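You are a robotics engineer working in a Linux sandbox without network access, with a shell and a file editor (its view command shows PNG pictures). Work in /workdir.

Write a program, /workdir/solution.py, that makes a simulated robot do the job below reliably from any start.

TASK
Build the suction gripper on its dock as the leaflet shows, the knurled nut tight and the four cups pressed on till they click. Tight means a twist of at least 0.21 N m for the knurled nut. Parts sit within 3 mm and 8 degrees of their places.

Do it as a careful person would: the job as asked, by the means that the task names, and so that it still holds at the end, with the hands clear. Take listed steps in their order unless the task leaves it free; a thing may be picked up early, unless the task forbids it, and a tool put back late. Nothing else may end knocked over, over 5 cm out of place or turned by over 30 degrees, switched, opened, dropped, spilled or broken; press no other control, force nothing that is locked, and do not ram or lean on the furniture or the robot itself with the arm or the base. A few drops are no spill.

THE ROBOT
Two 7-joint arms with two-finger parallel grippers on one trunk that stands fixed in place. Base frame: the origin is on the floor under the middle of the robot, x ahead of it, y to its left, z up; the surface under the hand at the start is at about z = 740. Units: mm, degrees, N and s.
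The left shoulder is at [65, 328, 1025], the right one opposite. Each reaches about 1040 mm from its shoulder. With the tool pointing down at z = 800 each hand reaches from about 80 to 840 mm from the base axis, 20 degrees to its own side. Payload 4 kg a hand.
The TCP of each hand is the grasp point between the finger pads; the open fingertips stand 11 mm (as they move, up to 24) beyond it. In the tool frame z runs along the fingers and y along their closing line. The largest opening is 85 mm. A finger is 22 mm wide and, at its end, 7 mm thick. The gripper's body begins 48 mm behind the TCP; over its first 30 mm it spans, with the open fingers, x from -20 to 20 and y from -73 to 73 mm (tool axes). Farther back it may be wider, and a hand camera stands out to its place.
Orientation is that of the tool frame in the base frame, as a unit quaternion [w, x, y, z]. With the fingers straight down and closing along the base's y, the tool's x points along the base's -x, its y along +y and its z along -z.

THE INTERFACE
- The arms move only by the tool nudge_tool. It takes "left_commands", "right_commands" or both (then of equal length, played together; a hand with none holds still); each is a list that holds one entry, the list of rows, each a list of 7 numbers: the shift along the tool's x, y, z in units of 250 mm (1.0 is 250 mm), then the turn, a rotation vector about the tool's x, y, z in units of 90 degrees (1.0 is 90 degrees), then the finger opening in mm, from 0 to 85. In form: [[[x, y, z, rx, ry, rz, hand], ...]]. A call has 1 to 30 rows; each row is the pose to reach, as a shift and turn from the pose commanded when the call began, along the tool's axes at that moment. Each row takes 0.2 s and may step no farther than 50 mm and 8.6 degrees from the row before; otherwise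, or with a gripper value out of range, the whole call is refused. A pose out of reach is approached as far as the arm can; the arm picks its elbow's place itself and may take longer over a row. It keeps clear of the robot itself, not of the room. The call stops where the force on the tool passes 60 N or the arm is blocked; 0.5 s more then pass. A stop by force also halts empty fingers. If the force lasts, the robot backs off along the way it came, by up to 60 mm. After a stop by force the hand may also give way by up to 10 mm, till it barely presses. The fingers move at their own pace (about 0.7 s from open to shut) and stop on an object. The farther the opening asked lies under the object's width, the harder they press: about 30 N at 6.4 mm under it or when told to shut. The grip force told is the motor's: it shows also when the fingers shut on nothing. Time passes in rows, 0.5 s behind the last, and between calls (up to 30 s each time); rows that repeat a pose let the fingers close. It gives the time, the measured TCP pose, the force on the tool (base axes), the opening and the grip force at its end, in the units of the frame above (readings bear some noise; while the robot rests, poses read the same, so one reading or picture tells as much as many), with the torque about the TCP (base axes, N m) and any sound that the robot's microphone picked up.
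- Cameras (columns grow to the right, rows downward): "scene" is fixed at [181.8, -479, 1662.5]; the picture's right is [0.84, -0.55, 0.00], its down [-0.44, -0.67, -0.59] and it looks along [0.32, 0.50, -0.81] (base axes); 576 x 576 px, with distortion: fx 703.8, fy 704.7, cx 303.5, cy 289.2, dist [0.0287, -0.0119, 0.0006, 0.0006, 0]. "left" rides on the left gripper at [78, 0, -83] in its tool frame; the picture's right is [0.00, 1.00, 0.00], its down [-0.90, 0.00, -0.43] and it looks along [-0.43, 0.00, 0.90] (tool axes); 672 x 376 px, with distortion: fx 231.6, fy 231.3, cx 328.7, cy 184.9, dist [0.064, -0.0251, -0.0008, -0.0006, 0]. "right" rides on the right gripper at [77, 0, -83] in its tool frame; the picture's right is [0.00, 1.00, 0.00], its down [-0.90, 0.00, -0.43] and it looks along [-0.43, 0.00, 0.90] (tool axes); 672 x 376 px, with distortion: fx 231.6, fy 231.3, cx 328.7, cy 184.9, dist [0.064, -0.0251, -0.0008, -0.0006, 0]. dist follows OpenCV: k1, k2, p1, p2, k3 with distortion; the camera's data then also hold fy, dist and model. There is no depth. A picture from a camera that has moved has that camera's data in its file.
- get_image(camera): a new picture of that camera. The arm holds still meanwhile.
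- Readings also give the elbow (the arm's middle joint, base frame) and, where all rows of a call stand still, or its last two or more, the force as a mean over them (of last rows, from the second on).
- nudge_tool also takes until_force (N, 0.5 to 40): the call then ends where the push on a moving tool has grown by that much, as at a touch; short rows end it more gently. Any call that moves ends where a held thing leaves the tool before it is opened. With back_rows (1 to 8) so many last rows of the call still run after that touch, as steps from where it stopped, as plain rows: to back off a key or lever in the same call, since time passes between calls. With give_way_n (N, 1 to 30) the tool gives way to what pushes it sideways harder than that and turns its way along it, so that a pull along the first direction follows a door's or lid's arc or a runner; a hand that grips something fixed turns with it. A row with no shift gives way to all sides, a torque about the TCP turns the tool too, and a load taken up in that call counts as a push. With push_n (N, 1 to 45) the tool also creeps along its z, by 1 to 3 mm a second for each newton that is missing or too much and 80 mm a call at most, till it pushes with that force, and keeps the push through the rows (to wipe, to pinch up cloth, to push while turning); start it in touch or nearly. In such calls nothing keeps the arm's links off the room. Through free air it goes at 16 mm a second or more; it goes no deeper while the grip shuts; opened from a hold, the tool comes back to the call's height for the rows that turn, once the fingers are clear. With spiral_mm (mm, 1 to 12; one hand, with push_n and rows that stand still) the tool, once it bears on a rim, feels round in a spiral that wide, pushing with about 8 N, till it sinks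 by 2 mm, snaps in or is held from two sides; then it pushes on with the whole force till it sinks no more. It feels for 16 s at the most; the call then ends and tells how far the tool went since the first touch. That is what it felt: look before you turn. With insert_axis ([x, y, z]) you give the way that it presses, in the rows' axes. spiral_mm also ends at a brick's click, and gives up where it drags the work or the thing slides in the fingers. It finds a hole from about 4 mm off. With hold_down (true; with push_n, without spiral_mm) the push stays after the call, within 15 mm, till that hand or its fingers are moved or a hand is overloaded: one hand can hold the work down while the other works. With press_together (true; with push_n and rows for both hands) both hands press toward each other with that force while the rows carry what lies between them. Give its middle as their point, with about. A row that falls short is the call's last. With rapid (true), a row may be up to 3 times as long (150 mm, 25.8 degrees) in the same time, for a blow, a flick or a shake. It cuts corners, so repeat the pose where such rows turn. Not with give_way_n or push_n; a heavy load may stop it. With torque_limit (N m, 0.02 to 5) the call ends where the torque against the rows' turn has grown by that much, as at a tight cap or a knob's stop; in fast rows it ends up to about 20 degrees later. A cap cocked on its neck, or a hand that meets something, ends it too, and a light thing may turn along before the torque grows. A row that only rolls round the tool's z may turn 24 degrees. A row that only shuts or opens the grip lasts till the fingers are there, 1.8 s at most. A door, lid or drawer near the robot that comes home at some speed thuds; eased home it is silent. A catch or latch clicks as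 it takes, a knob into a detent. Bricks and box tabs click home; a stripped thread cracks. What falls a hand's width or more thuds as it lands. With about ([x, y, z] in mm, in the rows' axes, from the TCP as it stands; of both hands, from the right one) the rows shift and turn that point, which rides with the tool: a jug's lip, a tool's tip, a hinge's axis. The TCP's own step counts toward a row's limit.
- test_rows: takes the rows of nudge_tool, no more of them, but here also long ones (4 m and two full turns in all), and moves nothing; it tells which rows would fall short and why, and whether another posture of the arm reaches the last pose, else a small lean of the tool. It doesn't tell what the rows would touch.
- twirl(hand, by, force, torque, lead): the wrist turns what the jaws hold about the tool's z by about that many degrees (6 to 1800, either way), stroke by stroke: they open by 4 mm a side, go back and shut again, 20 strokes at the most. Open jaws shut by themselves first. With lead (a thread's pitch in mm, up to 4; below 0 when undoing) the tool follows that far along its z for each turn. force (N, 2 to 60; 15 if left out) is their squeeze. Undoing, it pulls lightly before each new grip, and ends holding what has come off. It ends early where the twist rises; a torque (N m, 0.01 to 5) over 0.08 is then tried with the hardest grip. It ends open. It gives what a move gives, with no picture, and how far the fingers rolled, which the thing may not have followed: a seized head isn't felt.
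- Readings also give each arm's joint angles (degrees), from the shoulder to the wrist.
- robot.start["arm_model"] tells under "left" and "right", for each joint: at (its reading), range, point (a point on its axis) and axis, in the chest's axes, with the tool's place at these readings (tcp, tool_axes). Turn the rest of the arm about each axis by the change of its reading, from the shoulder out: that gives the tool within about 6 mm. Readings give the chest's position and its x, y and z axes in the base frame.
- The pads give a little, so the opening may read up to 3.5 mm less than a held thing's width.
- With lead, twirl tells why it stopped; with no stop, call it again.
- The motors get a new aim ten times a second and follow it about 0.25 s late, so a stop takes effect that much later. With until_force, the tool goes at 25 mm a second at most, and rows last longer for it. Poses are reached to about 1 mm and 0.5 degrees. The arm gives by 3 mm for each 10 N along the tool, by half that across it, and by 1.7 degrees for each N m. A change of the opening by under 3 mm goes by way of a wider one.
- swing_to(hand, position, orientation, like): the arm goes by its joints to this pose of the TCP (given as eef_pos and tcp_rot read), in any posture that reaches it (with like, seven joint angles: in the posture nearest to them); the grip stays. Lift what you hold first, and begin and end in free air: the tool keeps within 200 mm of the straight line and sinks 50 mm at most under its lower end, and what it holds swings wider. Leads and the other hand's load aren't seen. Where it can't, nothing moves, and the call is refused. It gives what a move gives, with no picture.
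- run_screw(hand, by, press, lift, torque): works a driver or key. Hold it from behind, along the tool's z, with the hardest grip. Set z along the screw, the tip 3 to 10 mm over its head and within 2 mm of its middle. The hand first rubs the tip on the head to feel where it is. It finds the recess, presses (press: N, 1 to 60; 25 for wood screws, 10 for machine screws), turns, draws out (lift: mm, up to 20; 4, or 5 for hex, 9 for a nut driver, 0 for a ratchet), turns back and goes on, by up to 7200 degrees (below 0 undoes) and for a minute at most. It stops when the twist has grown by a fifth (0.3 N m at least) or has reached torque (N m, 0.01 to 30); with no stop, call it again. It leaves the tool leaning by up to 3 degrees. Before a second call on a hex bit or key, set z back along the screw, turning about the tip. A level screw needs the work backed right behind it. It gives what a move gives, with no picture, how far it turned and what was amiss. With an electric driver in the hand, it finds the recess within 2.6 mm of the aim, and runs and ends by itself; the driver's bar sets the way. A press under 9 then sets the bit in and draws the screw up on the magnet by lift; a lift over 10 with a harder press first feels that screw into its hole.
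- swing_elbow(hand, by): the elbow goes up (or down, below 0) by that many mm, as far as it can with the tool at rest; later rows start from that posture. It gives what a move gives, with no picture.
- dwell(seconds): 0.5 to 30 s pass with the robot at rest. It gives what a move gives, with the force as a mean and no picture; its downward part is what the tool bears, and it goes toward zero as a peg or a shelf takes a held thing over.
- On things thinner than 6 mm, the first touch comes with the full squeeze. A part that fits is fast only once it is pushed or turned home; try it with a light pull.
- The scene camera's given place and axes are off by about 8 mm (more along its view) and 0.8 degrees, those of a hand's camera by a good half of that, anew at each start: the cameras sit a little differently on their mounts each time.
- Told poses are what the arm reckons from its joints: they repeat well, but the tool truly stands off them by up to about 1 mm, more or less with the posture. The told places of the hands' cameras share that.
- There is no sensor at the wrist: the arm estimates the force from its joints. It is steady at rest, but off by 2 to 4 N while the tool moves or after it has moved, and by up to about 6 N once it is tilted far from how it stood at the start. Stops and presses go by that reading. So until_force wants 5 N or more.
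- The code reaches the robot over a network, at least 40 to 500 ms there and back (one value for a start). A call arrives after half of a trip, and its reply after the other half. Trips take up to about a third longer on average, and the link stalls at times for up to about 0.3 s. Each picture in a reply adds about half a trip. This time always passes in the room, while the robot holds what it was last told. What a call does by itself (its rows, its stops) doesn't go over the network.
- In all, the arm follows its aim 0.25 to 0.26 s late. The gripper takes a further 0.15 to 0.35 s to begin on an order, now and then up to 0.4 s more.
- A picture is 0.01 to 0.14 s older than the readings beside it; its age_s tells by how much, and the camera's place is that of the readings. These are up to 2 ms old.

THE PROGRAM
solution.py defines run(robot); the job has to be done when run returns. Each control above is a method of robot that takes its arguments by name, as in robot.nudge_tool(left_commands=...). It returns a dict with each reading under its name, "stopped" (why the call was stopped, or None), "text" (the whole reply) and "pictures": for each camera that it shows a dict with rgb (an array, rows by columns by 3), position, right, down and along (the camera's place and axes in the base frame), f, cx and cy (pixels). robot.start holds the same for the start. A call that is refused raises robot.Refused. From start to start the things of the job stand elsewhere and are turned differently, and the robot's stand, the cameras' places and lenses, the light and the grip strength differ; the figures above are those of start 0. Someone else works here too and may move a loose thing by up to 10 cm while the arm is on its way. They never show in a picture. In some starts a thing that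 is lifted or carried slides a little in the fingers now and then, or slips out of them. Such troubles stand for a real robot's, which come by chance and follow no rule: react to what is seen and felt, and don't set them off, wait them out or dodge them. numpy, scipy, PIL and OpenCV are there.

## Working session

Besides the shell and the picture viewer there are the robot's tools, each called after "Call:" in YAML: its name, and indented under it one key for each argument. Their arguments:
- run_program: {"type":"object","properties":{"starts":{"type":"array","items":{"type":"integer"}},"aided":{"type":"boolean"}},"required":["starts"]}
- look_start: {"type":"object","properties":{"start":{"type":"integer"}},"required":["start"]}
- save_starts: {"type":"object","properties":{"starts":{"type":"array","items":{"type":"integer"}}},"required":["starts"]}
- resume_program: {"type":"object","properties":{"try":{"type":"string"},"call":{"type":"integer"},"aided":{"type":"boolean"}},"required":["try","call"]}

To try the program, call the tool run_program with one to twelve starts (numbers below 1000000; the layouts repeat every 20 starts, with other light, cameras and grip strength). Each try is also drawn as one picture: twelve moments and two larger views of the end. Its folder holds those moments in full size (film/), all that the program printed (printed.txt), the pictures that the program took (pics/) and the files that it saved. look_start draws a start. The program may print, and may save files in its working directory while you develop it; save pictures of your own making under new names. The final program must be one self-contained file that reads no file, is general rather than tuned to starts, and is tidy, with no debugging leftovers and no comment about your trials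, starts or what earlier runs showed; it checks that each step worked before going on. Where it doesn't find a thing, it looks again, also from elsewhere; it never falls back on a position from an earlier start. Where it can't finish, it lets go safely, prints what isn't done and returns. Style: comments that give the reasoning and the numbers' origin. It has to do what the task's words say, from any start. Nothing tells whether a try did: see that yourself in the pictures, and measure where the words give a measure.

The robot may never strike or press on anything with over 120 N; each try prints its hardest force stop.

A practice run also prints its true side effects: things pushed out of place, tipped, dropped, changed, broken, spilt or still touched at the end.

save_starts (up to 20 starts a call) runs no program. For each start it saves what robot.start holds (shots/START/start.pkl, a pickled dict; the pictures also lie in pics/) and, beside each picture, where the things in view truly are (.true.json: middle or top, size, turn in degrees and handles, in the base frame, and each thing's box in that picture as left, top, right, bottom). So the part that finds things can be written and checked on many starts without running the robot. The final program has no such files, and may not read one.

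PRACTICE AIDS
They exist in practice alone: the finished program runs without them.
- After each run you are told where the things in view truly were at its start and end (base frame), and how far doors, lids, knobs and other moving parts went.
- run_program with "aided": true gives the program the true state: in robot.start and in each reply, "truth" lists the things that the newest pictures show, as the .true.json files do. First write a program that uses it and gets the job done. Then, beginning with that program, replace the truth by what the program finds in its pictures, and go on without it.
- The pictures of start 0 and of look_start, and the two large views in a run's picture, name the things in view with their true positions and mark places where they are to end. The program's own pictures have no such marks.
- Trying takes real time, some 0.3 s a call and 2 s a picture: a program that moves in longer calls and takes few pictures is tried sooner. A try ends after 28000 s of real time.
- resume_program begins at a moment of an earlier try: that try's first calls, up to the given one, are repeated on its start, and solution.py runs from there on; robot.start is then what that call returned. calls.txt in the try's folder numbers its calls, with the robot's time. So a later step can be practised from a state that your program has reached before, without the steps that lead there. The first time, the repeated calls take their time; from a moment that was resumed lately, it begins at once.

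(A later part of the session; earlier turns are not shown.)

```bash
cd /workdir && cat src/30_finding.py
```

```text
# ---------------------------------------------------------------- finding things

# What is looked for together, in this order, and the least patch (mm2) that is worth explaining: a third or
# so of the smallest outline. Large things come first, since they stand behind or under the small ones.
FIXTURES = [(("board",), 15000), (("leaflet",), 9000), (("dock", "manifold"), 3000)]
PARTS = [(("manifold",), 3000), (("retainer",), 500), (("ring",), 400), (("cup",), 350), (("filter",), 80),
         (("sleeve", "nut", "stem"), 150)]


def postures(kind):
    """The (yaw, tilt) that are tried for a kind of thing."""
    for tilt in LOOKS[kind].tilts:
        if kind in ROUND:
            yaws = [0] if tilt % 180 == 0 else range(0, 180 if kind in EITHER_WAY_UP else 360, 15)
        else:
            yaws = {"board": range(0, 360, 6), "leaflet": range(-45, 46, 3)}.get(kind, range(0, 90, 9))
        yield from ((yaw, tilt) for yaw in yaws)


def stencil(view, thing):
    """A window round the thing's outline: its corner, the pixels of its colour, and a band outside."""
    uv = np.clip(view.project(thing.points), -150, view.size + 150)
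    corner = np.floor(uv.min(0)).astype(int) - 6
    size = np.ceil(uv.max(0)).astype(int) + 7 - corner
    heights = view.paint(thing.hulls, corner, size)
    inside = heights > 0
    band = grown(inside, 5) & ~grown(inside, 2)
    if thing.kind in SHINY:
        # Steep walls of bright metal mirror the table. Grey are only the faces on top, or a strip along it.
        hulls = ([thing.pose(hull * [0.6, 0.6, 1]) for hull in thing.solid.hulls] if thing.lies else
                 [hull[hull[:, 2] > hull[:, 2].max() - 0.5] for hull in thing.hulls])
        grey = view.paint(hulls, corner, size)
        inside = grey > 0 if thing.lies else inside & (grey == heights)
    return corner, inside, band


def best_views(views, thing, most=3):
    """The nearest views that have the thing's middle in sight."""
    def sees(view):
        uv = view.project(thing.middle if thing.kind != "leaflet" else thing.pose.p)
        return view.holds(uv, 3) and view.camera.local(thing.middle)[2] > 30 and \
            not view.hidden[int(uv[1]), int(uv[0])]
    return sorted(filter(sees, views), key=lambda view: norm(view.eye - thing.middle))[:most]


class Room:
    """What is known of the table and of the things on it."""

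    CELL, CORNER, CELLS = 5.0, np.array([100.0, -1000.0]), (220, 400)

    def __init__(self):
        self.things, self.inland = [], None
        self.mounted, self.twist = {}, 0.0

    def one(self, kind):
        return next((thing for thing in self.things if thing.kind == kind), None)

    def others(self, *things):
        return [thing for thing in self.things if thing not in things]

    def replace(self, old, new):
        self.things = self.others(old) + ([new] if new else [])
        return new

    def loose(self):
        return [thing for thing in self.others(*self.mounted.values()) if thing.kind in ZONES]

    def seat(self, step):
        return seat_of(step, self.one("dock").pose, self.twist)

    def mount(self, step):
        self.mounted[step] = self.replace(self.mounted.get(step), Thing(step.kind, self.seat(step)))

    def exposed(self, step):
        """Whether the step's part is in or on a port, with nothing over it yet."""
        return step in self.mounted and step.port is not None and not any(
            done.seat > step.seat and done.port in (None, step.port) for done in self.mounted)

    def map_table(self, views):
        """The table is the hull of the largest green patch; each cell holds its distance from the edge."""
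        cells = np.moveaxis(np.indices(self.CELLS), 0, -1) * self.CELL + self.CORNER
        points = np.dstack([cells, np.full(self.CELLS, TABLE)])
        green, seen = np.zeros((2, *self.CELLS))
        for view in views:
            uv = view.project(points)
            sees = view.holds(uv) & (sample(np.float32(view.hidden), uv) == 0)
            green, seen = green + sees * sample(view.colours["green"], uv), seen + sees
        # Averaged over 45 mm, the floor's grain drops out, and the edge comes to lie about 1 cm inside.
        labels, _ = ndimage.label(ndimage.uniform_filter(green / np.maximum(seen, 1), 9) > 0.75)
        table = np.zeros(self.CELLS, np.uint8)
        largest = np.uint8(labels == 1 + np.argmax(np.bincount(labels.ravel())[1:]))
        cv2.fillConvexPoly(table, cv2.convexHull(cv2.findNonZero(largest)), 1)
        self.inland = ndimage.distance_transform_edt(table) * self.CELL

    def fence_off_leaflet(self):
        """Takes the ground under the leaflet and its stand, 260 mm deep, out of the table."""
        leaflet = self.one("leaflet")
        cells = np.moveaxis(np.indices(self.CELLS), 0, -1) * self.CELL + self.CORNER - leaflet.pose.p[:2]
        x, y = np.moveaxis(cells @ turn(Z, leaflet.yaw)[:2, :2], -1, 0)
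        self.inland = np.minimum(self.inland, np.hypot(np.maximum(np.abs(x - 130) - 130, 0),
                                                       np.maximum(np.abs(y) - 215, 0)))

    def from_edge(self, points):
        cells = (np.asarray(points)[..., :2] - self.CORNER) / self.CELL
        row, column = np.moveaxis(np.clip(np.round(cells), 0, np.subtract(self.CELLS, 1)).astype(int), -1, 0)
        return self.inland[row, column]

    def level(self, point):
        """The height of what a part with its middle over the point stands on."""
        for kind, height in (("board", 14), ("dock", 22), ("dock", 10)):
            base = self.one(kind)
            if base and base.solid.inside(at_height(base.pose.local(point), height - 0.5)):
                return TABLE + height
        return TABLE + (14 if self.one("board") and self.one("board").solid.pieces[0].inside(
            at_height(self.one("board").pose.local(point), 1)) else 0)

    def evidence(self, view, colour, others):
        """How much each pixel has the colour, and whether it tells: known things of that colour do not."""
        tells = ~grown(view.cover([thing for thing in others if thing.colour == colour]) > 0, 1)
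        if colour == "grey":
            tells &= cv2.resize(np.uint8(self.from_edge(view.ground) > 0), tuple(view.size.tolist())) > 0
        return view.colours[colour], tells

    def outline(self, views, thing, others):
        """How well the thing's colour fills its outline and ends there: 1 at best, None if it is hidden."""
        scores, weights = [], []
        for view in views:
            corner, inside, band = stencil(view, thing)
            colour, tells = self.evidence(view, thing.colour, others)
            tells = tells & (view.cover(others) <= max(thing.middle[2] - TABLE, 15))
            colour, tells = window(colour, corner, inside.shape[::-1]), window(tells, corner, inside.shape[::-1]) > 0
            if (inside & tells).sum() > (0.02 if thing.kind == "leaflet" else 0.35) * inside.sum():
                scores.append(colour[inside & tells].mean() - colour[band & tells].sum() / band.sum())
                weights.append((inside & tells).mean() / norm(view.eye - thing.middle) ** 2)
        return float(np.average(scores, weights=weights)) if scores else None

    def refine(self, views, thing, others, reaches=(4, 2.5, 1.5, 1), search=0):
        """Fits a thing that rests on something to the pictures. Its merit stays 0 unless they bear it out."""
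        views, solid = best_views(views, thing), thing.solid
        turns = thing.lies or thing.kind not in ROUND
        rocks = thing.lies and thing.kind == "stem"

        def place(x):
            R = tipped(thing.yaw + x[2], thing.pose.tilt + x[3])
            return resting(solid, thing.middle[:2] + x[:2], R, thing.foot)

        targets = [(view, solid, place, view.cover(others)) for view in views]
        start = likeliest(targets, grid(*[np.arange(-search, search + 1, 2.0)] * 2, [0], [0])) if search else None
        x, edges = fit_edges(targets, [5, 5, 8 if turns else 1e-3, 4 if rocks else 1e-3], reaches, start=start)
        thing = Thing(thing.kind, place(x))
        thing.filled = self.outline(views, thing, others)
        # A true thing fills 0.5 to 0.95 of its outline and shows 0.3 to 0.8 of its edges.
        if thing.filled is not None and thing.filled > 0.4 and edges > 0.15:
            thing.merit = thing.filled + edges
        return thing

    def slide(self, view, gain, band_gain, kind, R, uv, level, reach):
        """Slides a thing's outline from the pixel uv to where it takes in most of its colour."""
        solid = SHAPES[kind]
        height = resting(solid, np.zeros(2), R, level)(solid.middle)[2]
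        anchor = (R @ solid.middle) * (kind == "leaflet")
        for _ in range(1 if np.max(reach) < 25 else 2):
            at = view.on_level(uv, level if kind == "leaflet" else height) + anchor
            corner, inside, band = stencil(view, Thing(kind, resting(solid, at, R, level)))
            size = np.array(inside.shape[::-1]) + 2 * reach
            gains = sum(cv2.matchTemplate(window(image, corner - reach, size), np.float32(mask), cv2.TM_CCORR)
                        for image, mask in ((gain, inside), (band_gain, band)))
            _, best, _, shift = cv2.minMaxLoc(gains)
            uv, reach = uv + shift - reach, np.array([12, 12])
        at = view.on_level(uv, level if kind == "leaflet" else height) + anchor
        return best, Thing(kind, resting(solid, at, R, level))

    def explain(self, views, view, patch, kinds, others):
        """The thing that best accounts for a patch of colour in one of the views, or None."""
        colour, tells = self.evidence(view, LOOKS[kinds[0]].colour, others)
        tells = tells & (view.cover(others) <= 25)
        gain, band_gain = (np.where(patch, 2, 1) * colour - 1) * tells, -colour * tells
        pixels = np.argwhere(patch)[:, ::-1]
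        uv, reach = (pixels.min(0) + pixels.max(0)) / 2, np.ptp(pixels, axis=0) // 2 + 3
        tried = []
        for kind in kinds:
            for yaw, tilt in postures(kind):
                for level in sorted({TABLE} | {self.level(p) for p in view.on_level(pixels[::40], TABLE + 20)
                                               if kind in ROUND}):
                    score, thing = self.slide(view, gain, band_gain, kind, tipped(yaw, tilt), uv, level, reach)
                    if kind not in ROUND or any(self.level(thing.middle + off) == level
                                                for off in (0 * X, 4 * X, -4 * X, 4 * Y, -4 * Y)):
                        tried.append((score, (kind, tilt, level), thing))
        tried.sort(key=lambda entry: -entry[0])
        matches, counts = [], Counter()
        for score, posture, thing in tried:
            counts[posture] += 1
            if score > max(0.5 * tried[0][0], 0) and counts[posture] <= 2 and len(matches) < 8:
                matches.append(self.refine(views, thing, others))
        return best_of(thing for thing in matches if thing.kind == "leaflet" or self.from_edge(thing.middle) > 8)

    def patches(self, view, colour, least_area):
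        """The patches of a colour that no known thing accounts for, with their angle off the plumb line."""
        amount, tells = self.evidence(view, colour, self.things)
        tells &= view.cover(self.things) <= 25
        count, labels, stats, middles = cv2.connectedComponentsWithStats(np.uint8((amount > 0.5) & tells))
        for i in range(1, count):
            point = view.on_level(middles[i], TABLE + 15)
            slant = np.degrees(np.arctan2(apart(point, view.eye), view.eye[2] - point[2]))
            if stats[i, 4] * view.pixel_size(point) ** 2 > least_area and slant < 58 and self.from_edge(point) > 0:
                patch = labels == i
                cut = (grown(patch, 3) & view.hidden).any() or not view.holds(np.argwhere(patch)[:, ::-1], 1).all()
                yield slant + 30 * cut, view, patch

    def discover(self, views, kinds, least_area):
        """Adds the things of these kinds (all of one colour) that the views show and that are not known yet."""
        colour = LOOKS[kinds[0]].colour
        patches = [patch for view in views for patch in self.patches(view, colour, least_area)]
        for _, view, patch in sorted(patches, key=lambda entry: entry[0]):
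            # Things that touch make one patch; what is left of it is explained in turn.
            for _ in range(4):
                patch = patch & self.evidence(view, colour, self.things)[1]
                core = np.argwhere(cv2.erode(np.uint8(patch), np.ones((3, 3), np.uint8)))
                if not len(core) or patch.sum() * view.pixel_size(view.on_level(core[0, ::-1], TABLE + 15)) ** 2 < least_area:
                    break
                thing = self.explain(views, view, patch, kinds, self.things)
                if not thing:
                    break
                self.things.append(thing)
        for kind in kinds:
            while self.missing(kind) < 0:
                self.replace(min((thing for thing in self.others(*self.mounted.values()) if thing.kind == kind),
                                 key=lambda thing: thing.merit), None)

    def missing(self, kind):
        return LOOKS[kind].count - sum(thing.kind == kind for thing in self.things)

    def discover_missing(self, views, groups=PARTS):
        for kinds, least_area in groups:
            if any(self.missing(kind) for kind in kinds):
                self.discover(views, kinds, least_area)
                if kinds == ("leaflet",) and self.one("leaflet"):
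                    self.fence_off_leaflet()

    def confirm(self, views, kinds, least_area):
        """Finds a large thing afresh in the last view, which has it whole, and keeps what fits all views best."""
        old = self.one(kinds[0])
        self.replace(old, None)
        self.discover(views[-1:], kinds, least_area)
        new = self.one(kinds[0])
        fits = [self.refine(views, thing, self.others(new), search=search)
                for thing in (old, new) if thing for search in (0, 24)]
        self.replace(new, best_of(fits) or old)

    def update(self, view, part=None):
        """Brings the loose parts up to date with a close picture; the one it was taken of is judged afresh."""
        unseen = []
        for thing in sorted(self.loose(), key=lambda thing: thing is part):
            others = self.others(thing)
            if apart(thing.middle, view.eye) > 1.1 * (view.eye[2] - TABLE) + 60 or not best_views([view], thing):
                continue
            fitted = self.refine([view], thing, others, (6, 4, 2.5, 1.5, 1))
            if thing is part and fitted.filled is not None:
                amount, tells = self.evidence(view, thing.colour, others)
                patch = (amount > 0.5) & tells & grown(view.paint(thing.hulls), 12) & (view.cover(others) <= 25)
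                fresh = self.explain([view], view, patch, (thing.kind,), others) if patch.sum() > 20 else None
                self.replace(thing, best_of([fitted, fresh]))
            elif fitted.merit > max(0.85, thing.merit - 0.15):
                self.replace(thing, fitted)
            elif fitted.filled is not None and fitted.filled < 0.15:
                self.replace(thing, None)
                unseen.append(thing)
        self.discover_missing([view])
        # A side glance can miss a part, so it is kept in mind as an obstacle unless it has turned up elsewhere.
        for thing in unseen:
            if thing is not part and self.missing(thing.kind) > (part is not None and part.kind == thing.kind):
                self.things.append(thing)

    def refit_gripper(self, view, step, in_front):
        """Fits the dock with all that is on it to a close picture. Returns the step's seat as seen there."""
        dock, spot = self.one("dock"), self.seat(step._replace(seat=step.entry)).p

        def dock_at(x):
            # It may also seem to lean a little about the spot that matters, if the camera is a little off.
            return Pose(spot + x[:3], turn_by((x[5], x[6], x[3]))) * dock.pose.shifted(-spot)

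        def target(thing, place):
            return view, thing.solid, place, view.cover(self.others(thing) + in_front)

        targets = {None: target(dock, dock_at)}
        for done, thing in self.mounted.items():
            targets[done] = target(thing, lambda x, done=done: seat_of(done, dock_at(x), self.twist + x[4]))
        start = np.zeros(7)
        if len(self.mounted) < 3:
            start = likeliest(targets.values(), grid(*[np.arange(-6, 6.1, 1.0)] * 2, *[[0]] * 5))
        elif step.kind in ("filter", "stem", "retainer"):
            start = likeliest(targets.values(), grid(*[np.arange(-2, 2.1, 1.0)] * 2, [0], [0], np.arange(-6, 6.1), [0], [0]))
        x, support = fit_edges(targets.values(), [1.5, 1.5, 0.7, 0.5, 2, 0.2, 0.2], (3, 2, 1.5, 1, 1), start=start)
        self.support = support
        if support < 0.2:
            return None
        self.twist += x[4]
        self.replace(dock, Thing("dock", Pose(dock.pose.p + [x[0], x[1], 0], turn(Z, dock.yaw + x[3]))))
        for done in self.mounted:
            self.mount(done)
        seat = seat_of(step, dock_at(x), self.twist)
        # The manifold and the stems have play of their own, up to 0.8 mm.
        host = STEPS[2] if step.kind in ("filter", "stem") else STEPS[7 + step.port] if step.kind == "cup" else None
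        if host:
            _, solid, _, cover = targets[host]
            pose = seat_of(host, dock_at(x), self.twist)
            off, _ = fit_edges([(view, solid, lambda x: pose.shifted([x[0], x[1], 0]), cover)], [0.4, 0.4], (2, 1.5, 1))
            seat = seat.shifted([off[0], off[1], 0])
        return seat

    def height_over_seat(self, view, step):
        """How far over its seat a close picture shows the step's part, upright; None if it doesn't."""
        seat = self.refit_gripper(view, step, [Thing(step.kind, self.seat(step))] * (step.kind != "filter"))
        seat = seat or self.seat(step)
        if step.kind in ("filter", "stem"):
            # A filter that is home lies 10 mm deep: bronze fills about a third of the port's mouth and there is
            # none round it. A stem that is home hides it.
            rim = seat.shifted((step.entry - step.seat) * Z)
            mouth, near = (view.paint([rim(hull) for hull in Lathe([(0, radius), (height, radius)]).hulls()]) > 0
                           for radius, height in ((10.6, 0.1), (18, 16)))
            bronze, tells = self.evidence(view, "bronze", self.loose())
            inside, outside = (bronze[where].sum() / max(mouth.sum(), 1)
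                               for where in (mouth, near & tells & ~grown(mouth, 1)))
            self.note = inside, outside
            if step.kind == "filter" or inside > 0.1:
                return 0.0 if step.kind == "filter" and inside > 0.1 and outside < 0.1 else None
        targets = [(view, SHAPES[step.kind], seat.shifted, view.cover(self.others(self.mounted.get(step))))]
        start = likeliest(targets, grid([-1, 0, 1], [-1, 0, 1], np.arange(-2, 68 if step.port is None else 14, 2)))
        off, support = fit_edges(targets, [0.7, 0.7, 1], start=start)
        self.note = off, support
        return float(off[2]) if support > 0.25 else None


def best_of(things):
    return max((thing for thing in things if thing and thing.merit), key=lambda thing: thing.merit, default=None)


# ---------------------------------------------------------------- where the hand's camera truly sits


class Pads:
    """The edges of the open finger pads that their camera sees against a brighter ground."""

    middle, span = np.zeros(3), 100.0

    def __init__(self, gap):
        lines = []
        for y in (gap / 2, -gap / 2):
            out = np.sign(y) * Y
            lines += [segment_points((-5, y, 11), (5, y, 11), 0.5), segment_points((-11, y, -25), (-11, y, 4), 1),
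                      segment_points((11, y, -26.1) + 2.5 * out, (11, y, -26.1) + 6 * out, 0.4),
                      segment_points((9.5, y, 10.1) + 0.7 * out, (9.5, y, 10.1) + 5 * out, 0.4)]
        self.edges = tuple(map(np.vstack, zip(*lines)))
        self.inner = self.edges[0][np.abs(self.edges[0][:, 1]) == gap / 2]

    def visible_edges(self, eye, step):
        return self.edges


def pad_picture(views):
    """The brightest of the views' pixels: only the hand stays dark in it."""
    view = copy.copy(views[0])
    view.smooth = np.max([other.smooth for other in views], 0)
    return view


def pad_target(view):
    return view, Pads(view.gap), lambda x: view.hand, np.zeros_like(view.hidden, np.uint8)


def camera_from_pads(views, camera):
    """The camera's place in the hand, from where the pads stand in its pictures."""
    view = pad_picture(views)
    inner = Pads(view.gap).inner
    # The told place is off by about 5 mm; the search goes to over three times that.
    steps = np.arange(-17, 17.1, 1.0)
    shifts = np.stack(np.meshgrid(steps, steps, steps), -1).reshape(-1, 1, 3)
    inner, bright = inner[::4], np.log(view.smooth.mean(2) + 4)
    inward = -np.sign(inner[:, 1:2]) * Y
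    rises = np.concatenate([
        np.clip(sample(bright, view.pixels(camera.local(inner + inward - some)))
                - sample(bright, view.pixels(camera.local(inner - inward - some))), -0.5, 0.5).sum(1)
        for some in np.array_split(shifts, 4)])
    camera = camera.shifted(shifts[np.argmax(rises), 0])
    x, support = fit_edges([pad_target(view)], [3, 3, 3], (4, 3, 2, 1.5, 1), lambda x: camera.shifted(x))
    return camera.shifted(x)


def camera_from_things(views, camera, room):
    """Refines the camera's pose in the hand till the pads and the large things fit in all its views at once."""
    things = [thing for thing in map(room.one, ("board", "dock")) if thing]
    targets = [pad_target(pad_picture(views))]
    for i, thing in enumerate(things):
        def place(x, k=7 + 3 * i, pose=thing.pose):
            return Pose(pose.p + [x[k], x[k + 1], x[6]], turn(Z, x[k + 2]) @ pose.R)

        targets += [(view, thing.solid, place, view.cover(room.others(thing))) for view in best_views(views, thing, 4)]

    def mount(x):
        return camera * Pose(x[:3], turn_by(x[3:6]))

    # The camera's shift and turn, the table's height, and each thing's place and turn.
    spread = [2, 2, 2, 0.6, 0.6, 0.6, 1.5] + [5, 5, 2] * len(things)
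    return mount(fit_edges(targets, spread, (4, 3, 2, 1.5, 1, 1), mount)[0])


def table_tint(views):
    """Most of what lies before the robot is bare table, and that is the greenest of it."""
    found = np.vstack([tints(view.rgb)[1::4, 1::4][(np.abs(view.ground[..., 0] - 575) < 175)
                                                   & (np.abs(view.ground[..., 1]) < 400) & ~view.hidden[1::4, 1::4]]
                       for view in views])
    return np.median(found[found[:, 1] > np.percentile(found[:, 1], 30)], 0)
```

```bash
cd /workdir && cat src/40_arm.py src/50_planning.py
```

```text
# ---------------------------------------------------------------- the arms

UPPER_ARM, FOREARM, WRIST_TO_TCP = 420.8, 314.3, 309.4  # from robot.start["arm_model"]
JOINT_SIGNS = {"left": np.array([-1, 1, 1, 1, 1, 1, 1]), "right": np.array([1, 1, -1, 1, -1, 1, -1])}
CRUISE = TABLE + 230  # a TCP this high carries any part over the rod
FELL_SHORT = "the pose is out of reach"


class Hitch(Exception):
    """Something went otherwise than planned, and the step has to be tried afresh."""


class Trouble(Exception):
    """Something that the program has no answer to."""


def pointing(yaw, lean=0.0):
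    """Tool axes with the fingers down and the camera's side towards the heading yaw.

    A lean above 0 swings the hand's body away from that side, so that the camera rises.
    """
    return turn(Z, yaw) @ turn(Y, -lean) @ np.diag([1.0, -1.0, -1.0])


def yaw_and_lean(hand):
    return heading(hand.R[:, 1]) + 90, float(np.degrees(np.arcsin(hand.R[2, 0])))


def overhead(point, height, yaw=0.0, lean=25.4):
    """The hand's pose with its camera over the point, this high over the table; at 25.4 it looks straight down."""
    R = pointing(yaw, lean)
    return Pose(at_height(point, TABLE + height) - R @ CAMERA.p, R)


class Arm:
    def __init__(self, robot, side):
        self.robot, self.side, self.reply = robot, side, robot.start
        self.sign = 1 if side == "left" else -1
        self.shoulder = np.array(robot.start["chest position"]) + at_height(
            robot.start["arm_model"][side]["point"][0], 0)
        self.offset = np.zeros(3)
        self.pose, self.gap = self.measured(), 85.0
        self.camera = self.told_camera = CAMERA
        self.tint = np.zeros(2)
        self.park = overhead((490, self.sign * 540), 380, lean=0)
        self.barred, self.heard = [], set()  # poses that did not work; sounds of late

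    def call(self, control, **arguments):
        """Calls a control that moves the arm and notes the sounds that it tells of."""
        self.reply = control(**arguments)
        self.heard.update((self.reply.get("heard") or "").split(", "))
        return self.reply

    def read(self, name):
        return np.array(self.reply[f"{self.side}_{name}"], float)

    def measured(self):
        w, x, y, z = self.read("tcp_rot")
        return Pose(self.read("eef_pos") + self.offset, Rotation.from_quat([x, y, z, w]).as_matrix())

    @property
    def opening(self):
        return float(self.read("finger_gap"))

    def joints(self, pose):
        """Joint angles for a pose with the elbow up (the links' 12 mm offsets left out), or None."""
        wrist = pose.p - WRIST_TO_TCP * pose.axis - self.shoulder
        far = norm(wrist)
        if not 260 < far < UPPER_ARM + FOREARM - 8:
            return None
        azimuth = heading(wrist)
        shoulder = np.degrees(np.arccos(wrist[2] / far)
                              - np.arccos((UPPER_ARM ** 2 - FOREARM ** 2 + far ** 2) / (2 * UPPER_ARM * far)))
        elbow = np.degrees(np.arccos((far ** 2 - UPPER_ARM ** 2 - FOREARM ** 2) / (2 * UPPER_ARM * FOREARM)))
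        m = (turn(Z, azimuth) @ turn(Y, shoulder + elbow)).T @ pose.R * [-1, -1, 1]
        return np.array([azimuth, shoulder, 0, elbow, heading(m[:, 2]), np.degrees(np.arccos(m[2, 2])),
                         heading((-m[2, 0], m[2, 1]))])

    def reaches(self, pose, spare=10):
        """Whether the pose is in reach with some degrees to spare, clear of the trunk and the parked arm."""
        j, wrist = self.joints(pose), pose.p - WRIST_TO_TCP * pose.axis
        return (j is not None and abs(j[4]) < 130 - spare and 5 + spare < j[5] < 117 - spare / 2
                and abs(j[6]) < 175 - spare and abs(j[0]) < 100 and wrist[0] > 290 - 0.8 * min(abs(wrist[1]), 200)
                and min(self.sign * wrist[1], self.sign * pose.p[1]) > -240
                and not any(apart(pose.p, bar.p) < 30 and norm(turn_between(pose.R, bar.R)) < 25 for bar in self.barred))

    def between(self, start, goal):
        """The way from start to goal as a function of 0..1, turning the way round that the wrist allows."""
        roll = wrap(yaw_and_lean(goal)[0] - yaw_and_lean(start)[0])
        a, b = self.joints(start), self.joints(goal)
        if a is not None and b is not None and norm(goal.p - start.p) + abs(roll) > 30:
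            roll += 360 * round(((b[0] - b[6]) - (a[0] - a[6]) - roll) / 360)
        rest = turn_between(start.R, turn(Z, -roll) @ goal.R)
        return lambda s: Pose(start.p + s * (goal.p - start.p), turn(Z, s * roll) @ start.R @ turn_by(s * rest))

    def steps(self, start, goal, pace):
        """Poses for the rows from start to goal, speeding up and slowing down over about two rows."""
        way = self.between(start, goal)
        turned = sum(norm(turn_between(way(s).R, way(s + 0.25).R)) for s in (0, 0.25, 0.5, 0.75))
        rows = max(norm(goal.p - start.p) / pace, turned / 8.0)
        sizes = np.ones(max(1, int(np.ceil(rows))))
        if norm(goal.p - start.p) > 25:
            sizes = np.r_[0.5, np.ones(int(np.ceil(max(rows - 1, 0)))), 0.5, 0.2]
        return [way(s) for s in np.cumsum(sizes) / sizes.sum()]

    def move(self, *goals, pace=45.0, rest=0, gap=None, **options):
        """Goes through the goals in straight lines; pace is in mm a row. Returns why it stopped, or None."""
        self.gap = self.gap if gap is None else float(np.clip(gap, 0, 85))
        poses, last = [], self.pose
        for goal in goals:
            poses += self.steps(last, goal, pace)
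            last = goal
        poses += [last] * rest
        while poses:
            rows = []
            for pose in poses[:30]:
                turned = turn_between(self.pose.R, pose.R)
                if norm(turned) > 165:
                    break
                rows.append([*(self.pose.local(pose.p) / 250).tolist(), *(turned / 90).tolist(), self.gap])
            self.call(self.robot.nudge_tool, **{f"{self.side}_commands": [rows]}, **options)
            self.pose, poses = poses[len(rows) - 1], poses[len(rows):]
            stopped, now = self.reply["stopped"], self.measured()
            if not stopped and not options and "short" in self.reply["text"]:
                stopped = FELL_SHORT
            if stopped or "push_n" in options:
                self.pose = now
            if stopped:
                return stopped
        return None

    def grip(self, gap):
        self.move(rest=1, gap=gap)
        return self.opening

    def swing(self, goal):
        """Goes by the joints, into the posture with the elbow up."""
        x, y, z, w = Rotation.from_matrix(goal.R).as_quat().tolist()
        self.call(self.robot.swing_to, hand=self.side, position=(goal.p - self.offset).tolist(),
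                  orientation=[w, x, y, z], like=(self.joints(goal) * JOINT_SIGNS[self.side]).tolist())
        self.pose = self.measured()

    @property
    def twisted(self):
        """Near the shoulder's axis the arm can slip into a posture from which it soon runs into a joint's end."""
        joints, upright = self.read("joint angles"), self.joints(self.pose)
        return abs(joints[2]) > 100 or (joints[1] < -10 and upright is not None and upright[1] > 5)

    def untwist(self):
        self.move(Pose(at_height(self.pose.p, max(self.pose.p[2], self.park.p[2])), self.pose.R))
        self.swing(self.park)

    def raise_elbow(self):
        """The elbow sinks sideways little by little, and the reach is reckoned with it up."""
        if abs(self.read("joint angles")[2]) > 20:
            self.call(self.robot.swing_elbow, hand=self.side, by=300)
            self.pose = self.measured()

    def picture(self):
        return self.robot.get_image(camera=self.side)["pictures"][self.side]

    def view(self, picture):
        """A picture also tells where the hand is, more finely than the readings do."""
        hand = told_pose(picture) * self.told_camera.inverse()
        return View(picture, hand, self.opening, self.camera, self.tint)

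    def look(self):
        view = self.view(self.picture())
        self.offset, self.pose = self.offset + view.hand.p - self.measured().p, view.hand
        return view

    def sweep(self, poses):
        """Views from these poses. Their readings' mean also gives the camera's told place in the hand."""
        pictures, mounts = [], []
        for pose in poses:
            self.swing(pose)
            pictures.append(self.picture())
            mounts.append(self.measured().inverse() * told_pose(pictures[-1]))
        self.camera = self.told_camera = Pose(np.mean([mount.p for mount in mounts], 0),
                                              Rotation.from_matrix([mount.R for mount in mounts]).mean().as_matrix())
        return [self.view(picture) for picture in pictures]
# ---------------------------------------------------------------- room for the hand

HEADROOM = 3.0  # under the hand; heights are known to about 1 mm
MARGINS = {9: 0.0, 5: 0.4, 3: 1.2, 2: 2.5}  # room beside the hand in mm, and the cost of having no more


@cache
def underside(opening, width, lean):
    """Points on what faces down of a hand that shuts from the opening to the width, at yaw 0."""
    # The parts behind the fingers are given 3 mm more, since a small turn of the hand moves them.
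    fingers = [Block(*box) for gap in (opening, width) for box in finger_boxes(gap)]
    body = [Block(low - 3, high + 3) for low, high in hand_boxes(opening)[len(fingers) // 2:]]
    points = np.vstack([block.skin(3) for block in fingers] + [block.skin(6) for block in body])
    R = pointing(0, lean)
    covered = np.any([block.inside(points - R[2], 0.01) for block in fingers + body], 0)
    return points[~covered] @ R.T


def hand_points(hand, opening, width):
    yaw, lean = yaw_and_lean(hand)
    return underside(round(opening), round(width), round(lean)) @ turn(Z, yaw).T + hand.p


class Terrain:
    """The height of the things over each square millimetre of the table."""

    def __init__(self, things):
        self.maps = {0: np.zeros(np.multiply(Room.CELLS, int(Room.CELL)), np.uint8)}
        hulls = [hull for thing in things if thing.kind != "leaflet" for hull in thing.hulls]
        for leaflet in (thing for thing in things if thing.kind == "leaflet"):
            hulls += [leaflet.pose(Block((0, -215, z), (2, 215, z + 5)).corners) for z in range(0, 305, 5)]
        for hull in sorted(hulls, key=lambda hull: hull[:, 2].max()):
            outline = cv2.convexHull(np.int32((hull[:, 1::-1] - Room.CORNER[::-1]) * 16))
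            cv2.fillConvexPoly(self.maps[0], outline, int(min(round(hull[:, 2].max() - TABLE), 255)), shift=4)

    def rise(self, points, margin):
        """How far the points have to rise to have headroom over all that lies within the margin beside them."""
        if margin not in self.maps:
            disc = cv2.getStructuringElement(cv2.MORPH_ELLIPSE, (2 * margin + 1,) * 2)
            self.maps[margin] = cv2.dilate(self.maps[0], disc)
        heights = self.maps[margin]
        row, column = (points[:, :2] - (Room.CORNER - 0.5)).astype(int).T
        return float((heights.take(row * heights.shape[1] + column, mode="clip") - points[:, 2]).max()) + TABLE + HEADROOM

    def fit(self, points, most_rise=0.0):
        """The cost of coming straight down to the points or a little short of them, and how far short."""
        options = []
        for margin, cost in reversed(MARGINS.items()):
            rise = max(self.rise(points, margin), 0)
            if rise > most_rise + 0.01:
                break
            options.append((cost + 0.08 * rise, rise))
        return min(options, default=(np.inf, 0))


# ---------------------------------------------------------------- ways to hold a part

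# Stretches of a part's axis beside which the pads can bear: from, to, the width there, and the opening that
# passes over the part with about 5 mm a side. The crosses are taken at the hub, between their arms.
ZONES = {"sleeve": [(0, 46, 50, 60)], "ring": [(0, 18.7, 54, 64)], "manifold": [(2, 31, 52.8, 66)],
         "filter": [(0, 18, 16, 26)], "stem": [(16, 38, 14, 25), (8, 16, 23.2, 33)],
         "retainer": [(5, 17.5, 28.2, 39)], "nut": [(0, 14.6, 31, 41)],
         "cup": [(30, 35.5, 41, 50), (17, 24.8, 36.4, 50)]}
# How far over its seat a part may be let go: the palm meets the rod, or the fingers the manifold, before the
# part is home, and it slides down the column or the port from there.
SLIDES = {"sleeve": 42, "ring": 24, "filter": 22, "nut": 9}

Hold = namedtuple("Hold", "part contact width opening cost")  # part: its pose in the hand
Pick = namedtuple("Pick", "cost arm part hand hold")
Plan = namedtuple("Plan", "cost pick put step")  # put: the hand's pose at the end; step: None on the table


def part_axes(kind, yaw, tilt):
    """A part's axes when its y or its diagonal lies along the closing line of a hand at this yaw."""
    return tipped(yaw, tilt) @ turn(Z, 0 if kind in ROUND else 45)


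@cache
def all_holds(kind, angle):
    """The holds, best first, in which the hand's lean and the part's tilt add up to the angle."""
    R, holds = pointing(0).T @ part_axes(kind, 0, angle), []
    shifts = np.array([(x, 0, z) for x in np.arange(-21, 22, 1.5) for z in np.arange(-25, 25, 1.0)])
    for first, last, width, opening in ZONES[kind]:
        along = np.linspace(first, last, 41)
        origins = shifts + fingertips(width) * Z - (first + last) / 2 * R[:, 2]
        line = origins[:, None] + along[:, None] * R[:, 2] - fingertips(width) * Z
        on_pad = (np.abs(line[..., 0]) < 10) & (line[..., 2] < -1) & (line[..., 2] > -36)
        for origin, points, on in zip(origins, line, on_pad):
            borne = on.mean() * (last - first)
            if borne >= 5:
                # Good is a long line of contact, near the pad's middle line and 11 mm behind its tip.
                x, _, z = points[on].mean(0)
                holds.append(Hold(Pose(origin, R), np.array([x, 0, z + fingertips(width)]), width, opening,
                                  4 / borne + abs(x) / 7 + abs(z + 11) / 15))
    return sorted(holds, key=lambda hold: hold.cost)


def clear_of_hand(kind, hold):
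    """Whether nothing of the part but where it is gripped comes within 1 mm of the hand."""
    skin = hold.part(SHAPES[kind].skin)
    boxes = hand_boxes(hold.width + (1 if kind in ROUND else 3))[:, :, None] + np.array([[[-1, 0, -1]], [[1, 0, 1]]])
    return not np.all((skin > boxes[:, 0]) & (skin < boxes[:, 1]), -1).any()


@cache
def useful_holds(kind, lean, tilt, new_tilt):
    """The best hold that keeps the hand off the table before and after, and others higher up or to a side."""
    def over_foot(hold, lean):
        R = pointing(0, lean)
        foot = (hold.part.p + SHAPES[kind].points @ hold.part.R.T) @ R[2]
        return underside(round(hold.opening), round(hold.width), round(lean))[:, 2].min() - foot.min()

    found, least = [], {-1: HEADROOM, 0: HEADROOM, 1: HEADROOM}
    for hold in all_holds(kind, lean + tilt):
        side = int(np.clip(hold.contact[0] / 4, -1, 1))
        if over_foot(hold, lean) >= least[side] and over_foot(hold, lean + tilt - new_tilt) >= 0 \
                and (kind in ROUND or not side) and clear_of_hand(kind, hold):
            found.append(hold)
            least[side] = over_foot(hold, lean) + max(1.9, SHAPES[kind].height / 15)
    return found


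# ---------------------------------------------------------------- what to do next


def cheapest(plans):
    return min(filter(None, plans), key=lambda plan: plan.cost, default=None)


def upright_lean(held):
    """The hand's lean at which a part that is held so stands upright."""
    return float(np.degrees(np.arctan2(held.axis[0], -held.axis[2])))


class Planner:
    """Works out, from what is known of the room, which hand takes which part how and where to."""

    def __init__(self, room, arms):
        self.room, self.arms = room, arms
        self.out_of_the_way = []  # where parts stand that can wait there for their turn

    @staticmethod
    def effort(arm, hand):
        """The cost of a pose for an arm: infinite if it, or the height to travel at, is out of reach."""
        if not (arm.reaches(hand) and arm.reaches(Pose(at_height(hand.p, CRUISE), hand.R))):
            return np.inf
        return (abs(arm.joints(hand)[6]) / 165) ** 4 + max(apart(hand.p, arm.shoulder) - 500, 0) / 300

    @staticmethod
    def sides(part):
        """The ways to come at a part: its origin, the hand's yaw, and the part's tilt towards the camera."""
        if part.lies:
            ends = [(part.pose.p, part.yaw)]
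            if part.kind in EITHER_WAY_UP:
                ends.append((part.pose(part.solid.height * Z), part.yaw + 180))
            return [(origin, yaw + 90 - 90 * way, way * round(part.pose.tilt)) for origin, yaw in ends for way in (1, -1)]
        if part.kind in ROUND:
            return [(part.pose.p, yaw, 0 if part.stands else 180) for yaw in range(0, 360, 10)]
        return [(part.pose.p, part.yaw + yaw, 0) for yaw in (45, 135, 225, 315)]

    def picks(self, part, terrain, leans, turn_to=None):
        """Ways to take the part and then hold it at the tilt turn_to, best first, each with its lean by then."""
        options = []
        for (origin, yaw, tilt), lean in itertools.product(self.sides(part), leans):
            tilt = -180 if tilt == 180 and lean > 0 else tilt
            new_tilt = tilt if turn_to is None else np.sign(tilt) * turn_to
            new_lean, frame = lean + tilt - new_tilt, Pose(origin, part_axes(part.kind, yaw, tilt))
            for hold in useful_holds(part.kind, lean, tilt, new_tilt) if abs(new_lean) <= 60 else ():
                options.append((hold.cost + (abs(lean) + abs(new_lean)) / 30, frame, hold, new_lean))
        best, bound = {}, np.inf
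        for cost, frame, hold, new_lean in sorted(options, key=lambda option: option[0]):
            if cost > bound:
                break
            hand = frame * hold.part.inverse()
            cost += terrain.fit(hand_points(hand, hold.opening, hold.width))[0]
            for arm in self.arms if cost < bound else ():
                # A hand that already hovers there has just seen the part, and is best left as it is.
                total = (cost + self.effort(arm, hand) + min(apart(arm.pose.p, hand.p), 150) / 300
                         + min(norm(turn_between(arm.pose.R, hand.R)), 25) / 80)
                if total < best.get((arm, id(hold), new_lean), (np.inf,))[0]:
                    best[arm, id(hold), new_lean] = Pick(total, arm, part, hand, hold)
                    bound = min(bound, total + 1.0)
        return sorted(((pick, key[2]) for key, pick in best.items()), key=lambda entry: entry[0].cost)

    def puts(self, pick, lean, yaws, place, terrain, most_rise):
        """The poses of the hand, with their costs, that bring the part to place(its axes)."""
        for yaw in yaws:
            hand = place(pointing(yaw, lean) @ pick.hold.part.R) * pick.hold.part.inverse()
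            cost = self.effort(pick.arm, hand) + abs(wrap(yaw - yaw_and_lean(pick.hand)[0])) / 400
            if cost < np.inf:
                tight, rise = terrain.fit(hand_points(hand, pick.hold.opening, pick.hold.width), most_rise)
                if tight < np.inf:
                    yield cost + tight, hand.shifted(rise * Z)

    def seating(self, pick, lean, step, terrain):
        """The best plan that brings a part, upright at this lean of the hand, to its seat."""
        seat = self.room.seat(step)
        yaws = range(0, 360, 10) if step.kind in ROUND else seat.yaw + np.arange(45, 360, 90)
        return cheapest(Plan(pick.cost + cost, pick, hand, step) for cost, hand in self.puts(
            pick, lean, yaws, lambda R: Pose(seat.p, R), terrain, SLIDES.get(step.kind, 0)))

    def mounting(self, part, step, things):
        """The best plan that takes a standing part straight to its seat among these things, or None."""
        if not part.stands:
            return None
        terrain, best = Terrain([thing for thing in things if thing is not part]), None
        # The nut is run down by the wrist, so the tool must stand along the rod.
        for pick, lean in self.picks(part, terrain, (0,) if part.kind == "nut" else (0, -12, 12)):
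            if not best or pick.cost < best.cost:
                best = cheapest([best, self.seating(pick, lean, step, terrain)])
        return best

    def free_spots(self, part, terrain):
        """Places on the bare table with room all round, best first: roomy, near the part and easy to reach."""
        room = ndimage.distance_transform_edt(terrain.maps[0][::5, ::5] == 0) * Room.CELL
        room = np.minimum(room, self.room.inland - 10) - part.solid.span / 2
        cells = np.argwhere(room[::5, ::5] > 35) * 5
        spots, room = cells * Room.CELL + Room.CORNER, room[tuple(cells.T)]
        from_dock, from_part = (np.linalg.norm(spots - thing.middle[:2], axis=1)
                                for thing in (self.room.one("dock"), part))
        stretch = np.min([np.linalg.norm(spots - arm.shoulder[:2], axis=1) for arm in self.arms], 0)
        cost = np.maximum(90 - room, 0) / 25 + (from_part + from_dock) / 500 + np.abs(stretch - 470) / 100
        cost[(from_dock < 190) | (from_part < 40) | (stretch > 620)] = np.inf
        return [spots[i] for i in np.argsort(cost)[:40] if cost[i] < np.inf]

    @staticmethod
    def leans(kind):
        """Past 57 degrees the hand's camera or its back would meet the table."""
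        return (0, *range(-57, 58, 6)) if kind in ROUND else range(-24, 25, 12)

    def setting_down(self, pick, lean, terrain, most_rise=HEADROOM + 0.5):
        """The best plan that sets a part on a free spot, lying only in a way that lets it be stood up."""
        kind, solid = pick.part.kind, pick.part.solid
        for spot in self.free_spots(pick.part, terrain):
            for cost, hand in sorted(self.puts(pick, lean, range(0, 360, 20), lambda R: resting(solid, spot, R, TABLE),
                                               terrain, most_rise), key=lambda entry: entry[0]):
                there = Thing(kind, hand * pick.hold.part)
                if cost < 1.5 and (not there.lies or self.picks(there, terrain, self.leans(kind), 0)):
                    return Plan(pick.cost + cost, pick, hand, None)
        return None

    def putting_away(self, pick):
        """A plan that sets the part in hand down, standing if that can be done, else as it can rest."""
        terrain, lean = Terrain(self.room.things), upright_lean(pick.hold.part)
        leans = [wrap(lean - way * tilt) for tilt in LOOKS[pick.part.kind].tilts for way in (1, -1)]
        return next(filter(None, (self.setting_down(pick, lean, terrain, rise) for rise in (HEADROOM + 0.5, 20)
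                                  for lean in leans if abs(lean) <= 60)), None)

    def shifting(self, part):
        """A plan that takes a part to a free spot, if it can be done so also a step nearer to standing."""
        terrain = Terrain(self.room.others(part))
        # The hand can turn a part by 110 degrees at most, so one on its head is first laid on its side.
        turns = [] if part.stands else [0] if part.lies else [round(LOOKS[part.kind].tilts[-2])]
        for turn_to in turns + [None]:
            for pick, lean in self.picks(part, terrain, self.leans(part.kind), turn_to)[:8]:
                plan = self.setting_down(pick, lean, terrain)
                if plan:
                    return plan
        return None

    def freeing(self, part):
        """A plan that shifts the part, or first a neighbour that makes it hard to get at."""
        def ease(*gone):
            picks = self.picks(part, Terrain(self.room.others(part, *gone)), self.leans(part.kind))
            return picks[0][0].cost if picks else np.inf

        near = [other for other in self.room.loose() if other is not part
                and apart(other.middle, part.middle) < 70 + (other.solid.span + part.solid.span) / 2]
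        near.sort(key=lambda other: apart(other.middle, part.middle))
        now = ease()
        first = [other for other in near if ease(other) < now - 1.5] if now > 4.5 else []
        return next(filter(None, map(self.shifting, first + [part] + near)), None)

    def clearing(self, radius):
        """A plan that shifts a part from within this radius of the dock, where the gripper would bar the way."""
        room = self.room
        for part in sorted(room.loose(), key=lambda part: apart(part.middle, room.one("dock").middle)):
            last = [step for step in STEPS if step.kind == part.kind][-1]
            before = STEPS[:STEPS.index(last)]
            if (len(before) > 2 and apart(part.middle, room.one("dock").middle) < radius
                    and not any(apart(part.middle, point) < 3 for point in self.out_of_the_way)):
                gone = {step.kind for step in before} - {part.kind}
                plan = self.mounting(part, last, [thing for thing in room.things if thing.kind not in gone]
                                     + [Thing(step.kind, room.seat(step)) for step in before])
                plan = None if plan and plan.pick.cost < 3.5 else self.freeing(part)
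                if plan:
                    return plan
                self.out_of_the_way.append(part.middle)
        return None

    def revised(self, plan):
        """The plan made anew for what a close look has shown of its part, or None if that is quite different."""
        old = plan.pick.part
        for part in self.room.loose():
            if part.kind == old.kind and apart(part.middle, old.middle) < 12 and abs(part.pose.tilt - old.pose.tilt) < 30:
                return self.mounting(part, plan.step, self.room.things) if plan.step else self.shifting(part)
        return None

    def next_move(self, step):
        """The plan that brings the step nearer, or None."""
        # The dock's plate is cleared before the sleeve goes on, and a hand's width round it before the manifold.
        parts = [part for part in self.room.loose() if part.kind == step.kind]
        return (self.clearing({"sleeve": 80, "manifold": 175}.get(step.kind, 0))
                or cheapest(self.mounting(part, step, self.room.things) for part in parts)
                or cheapest(map(self.freeing, parts)))
```

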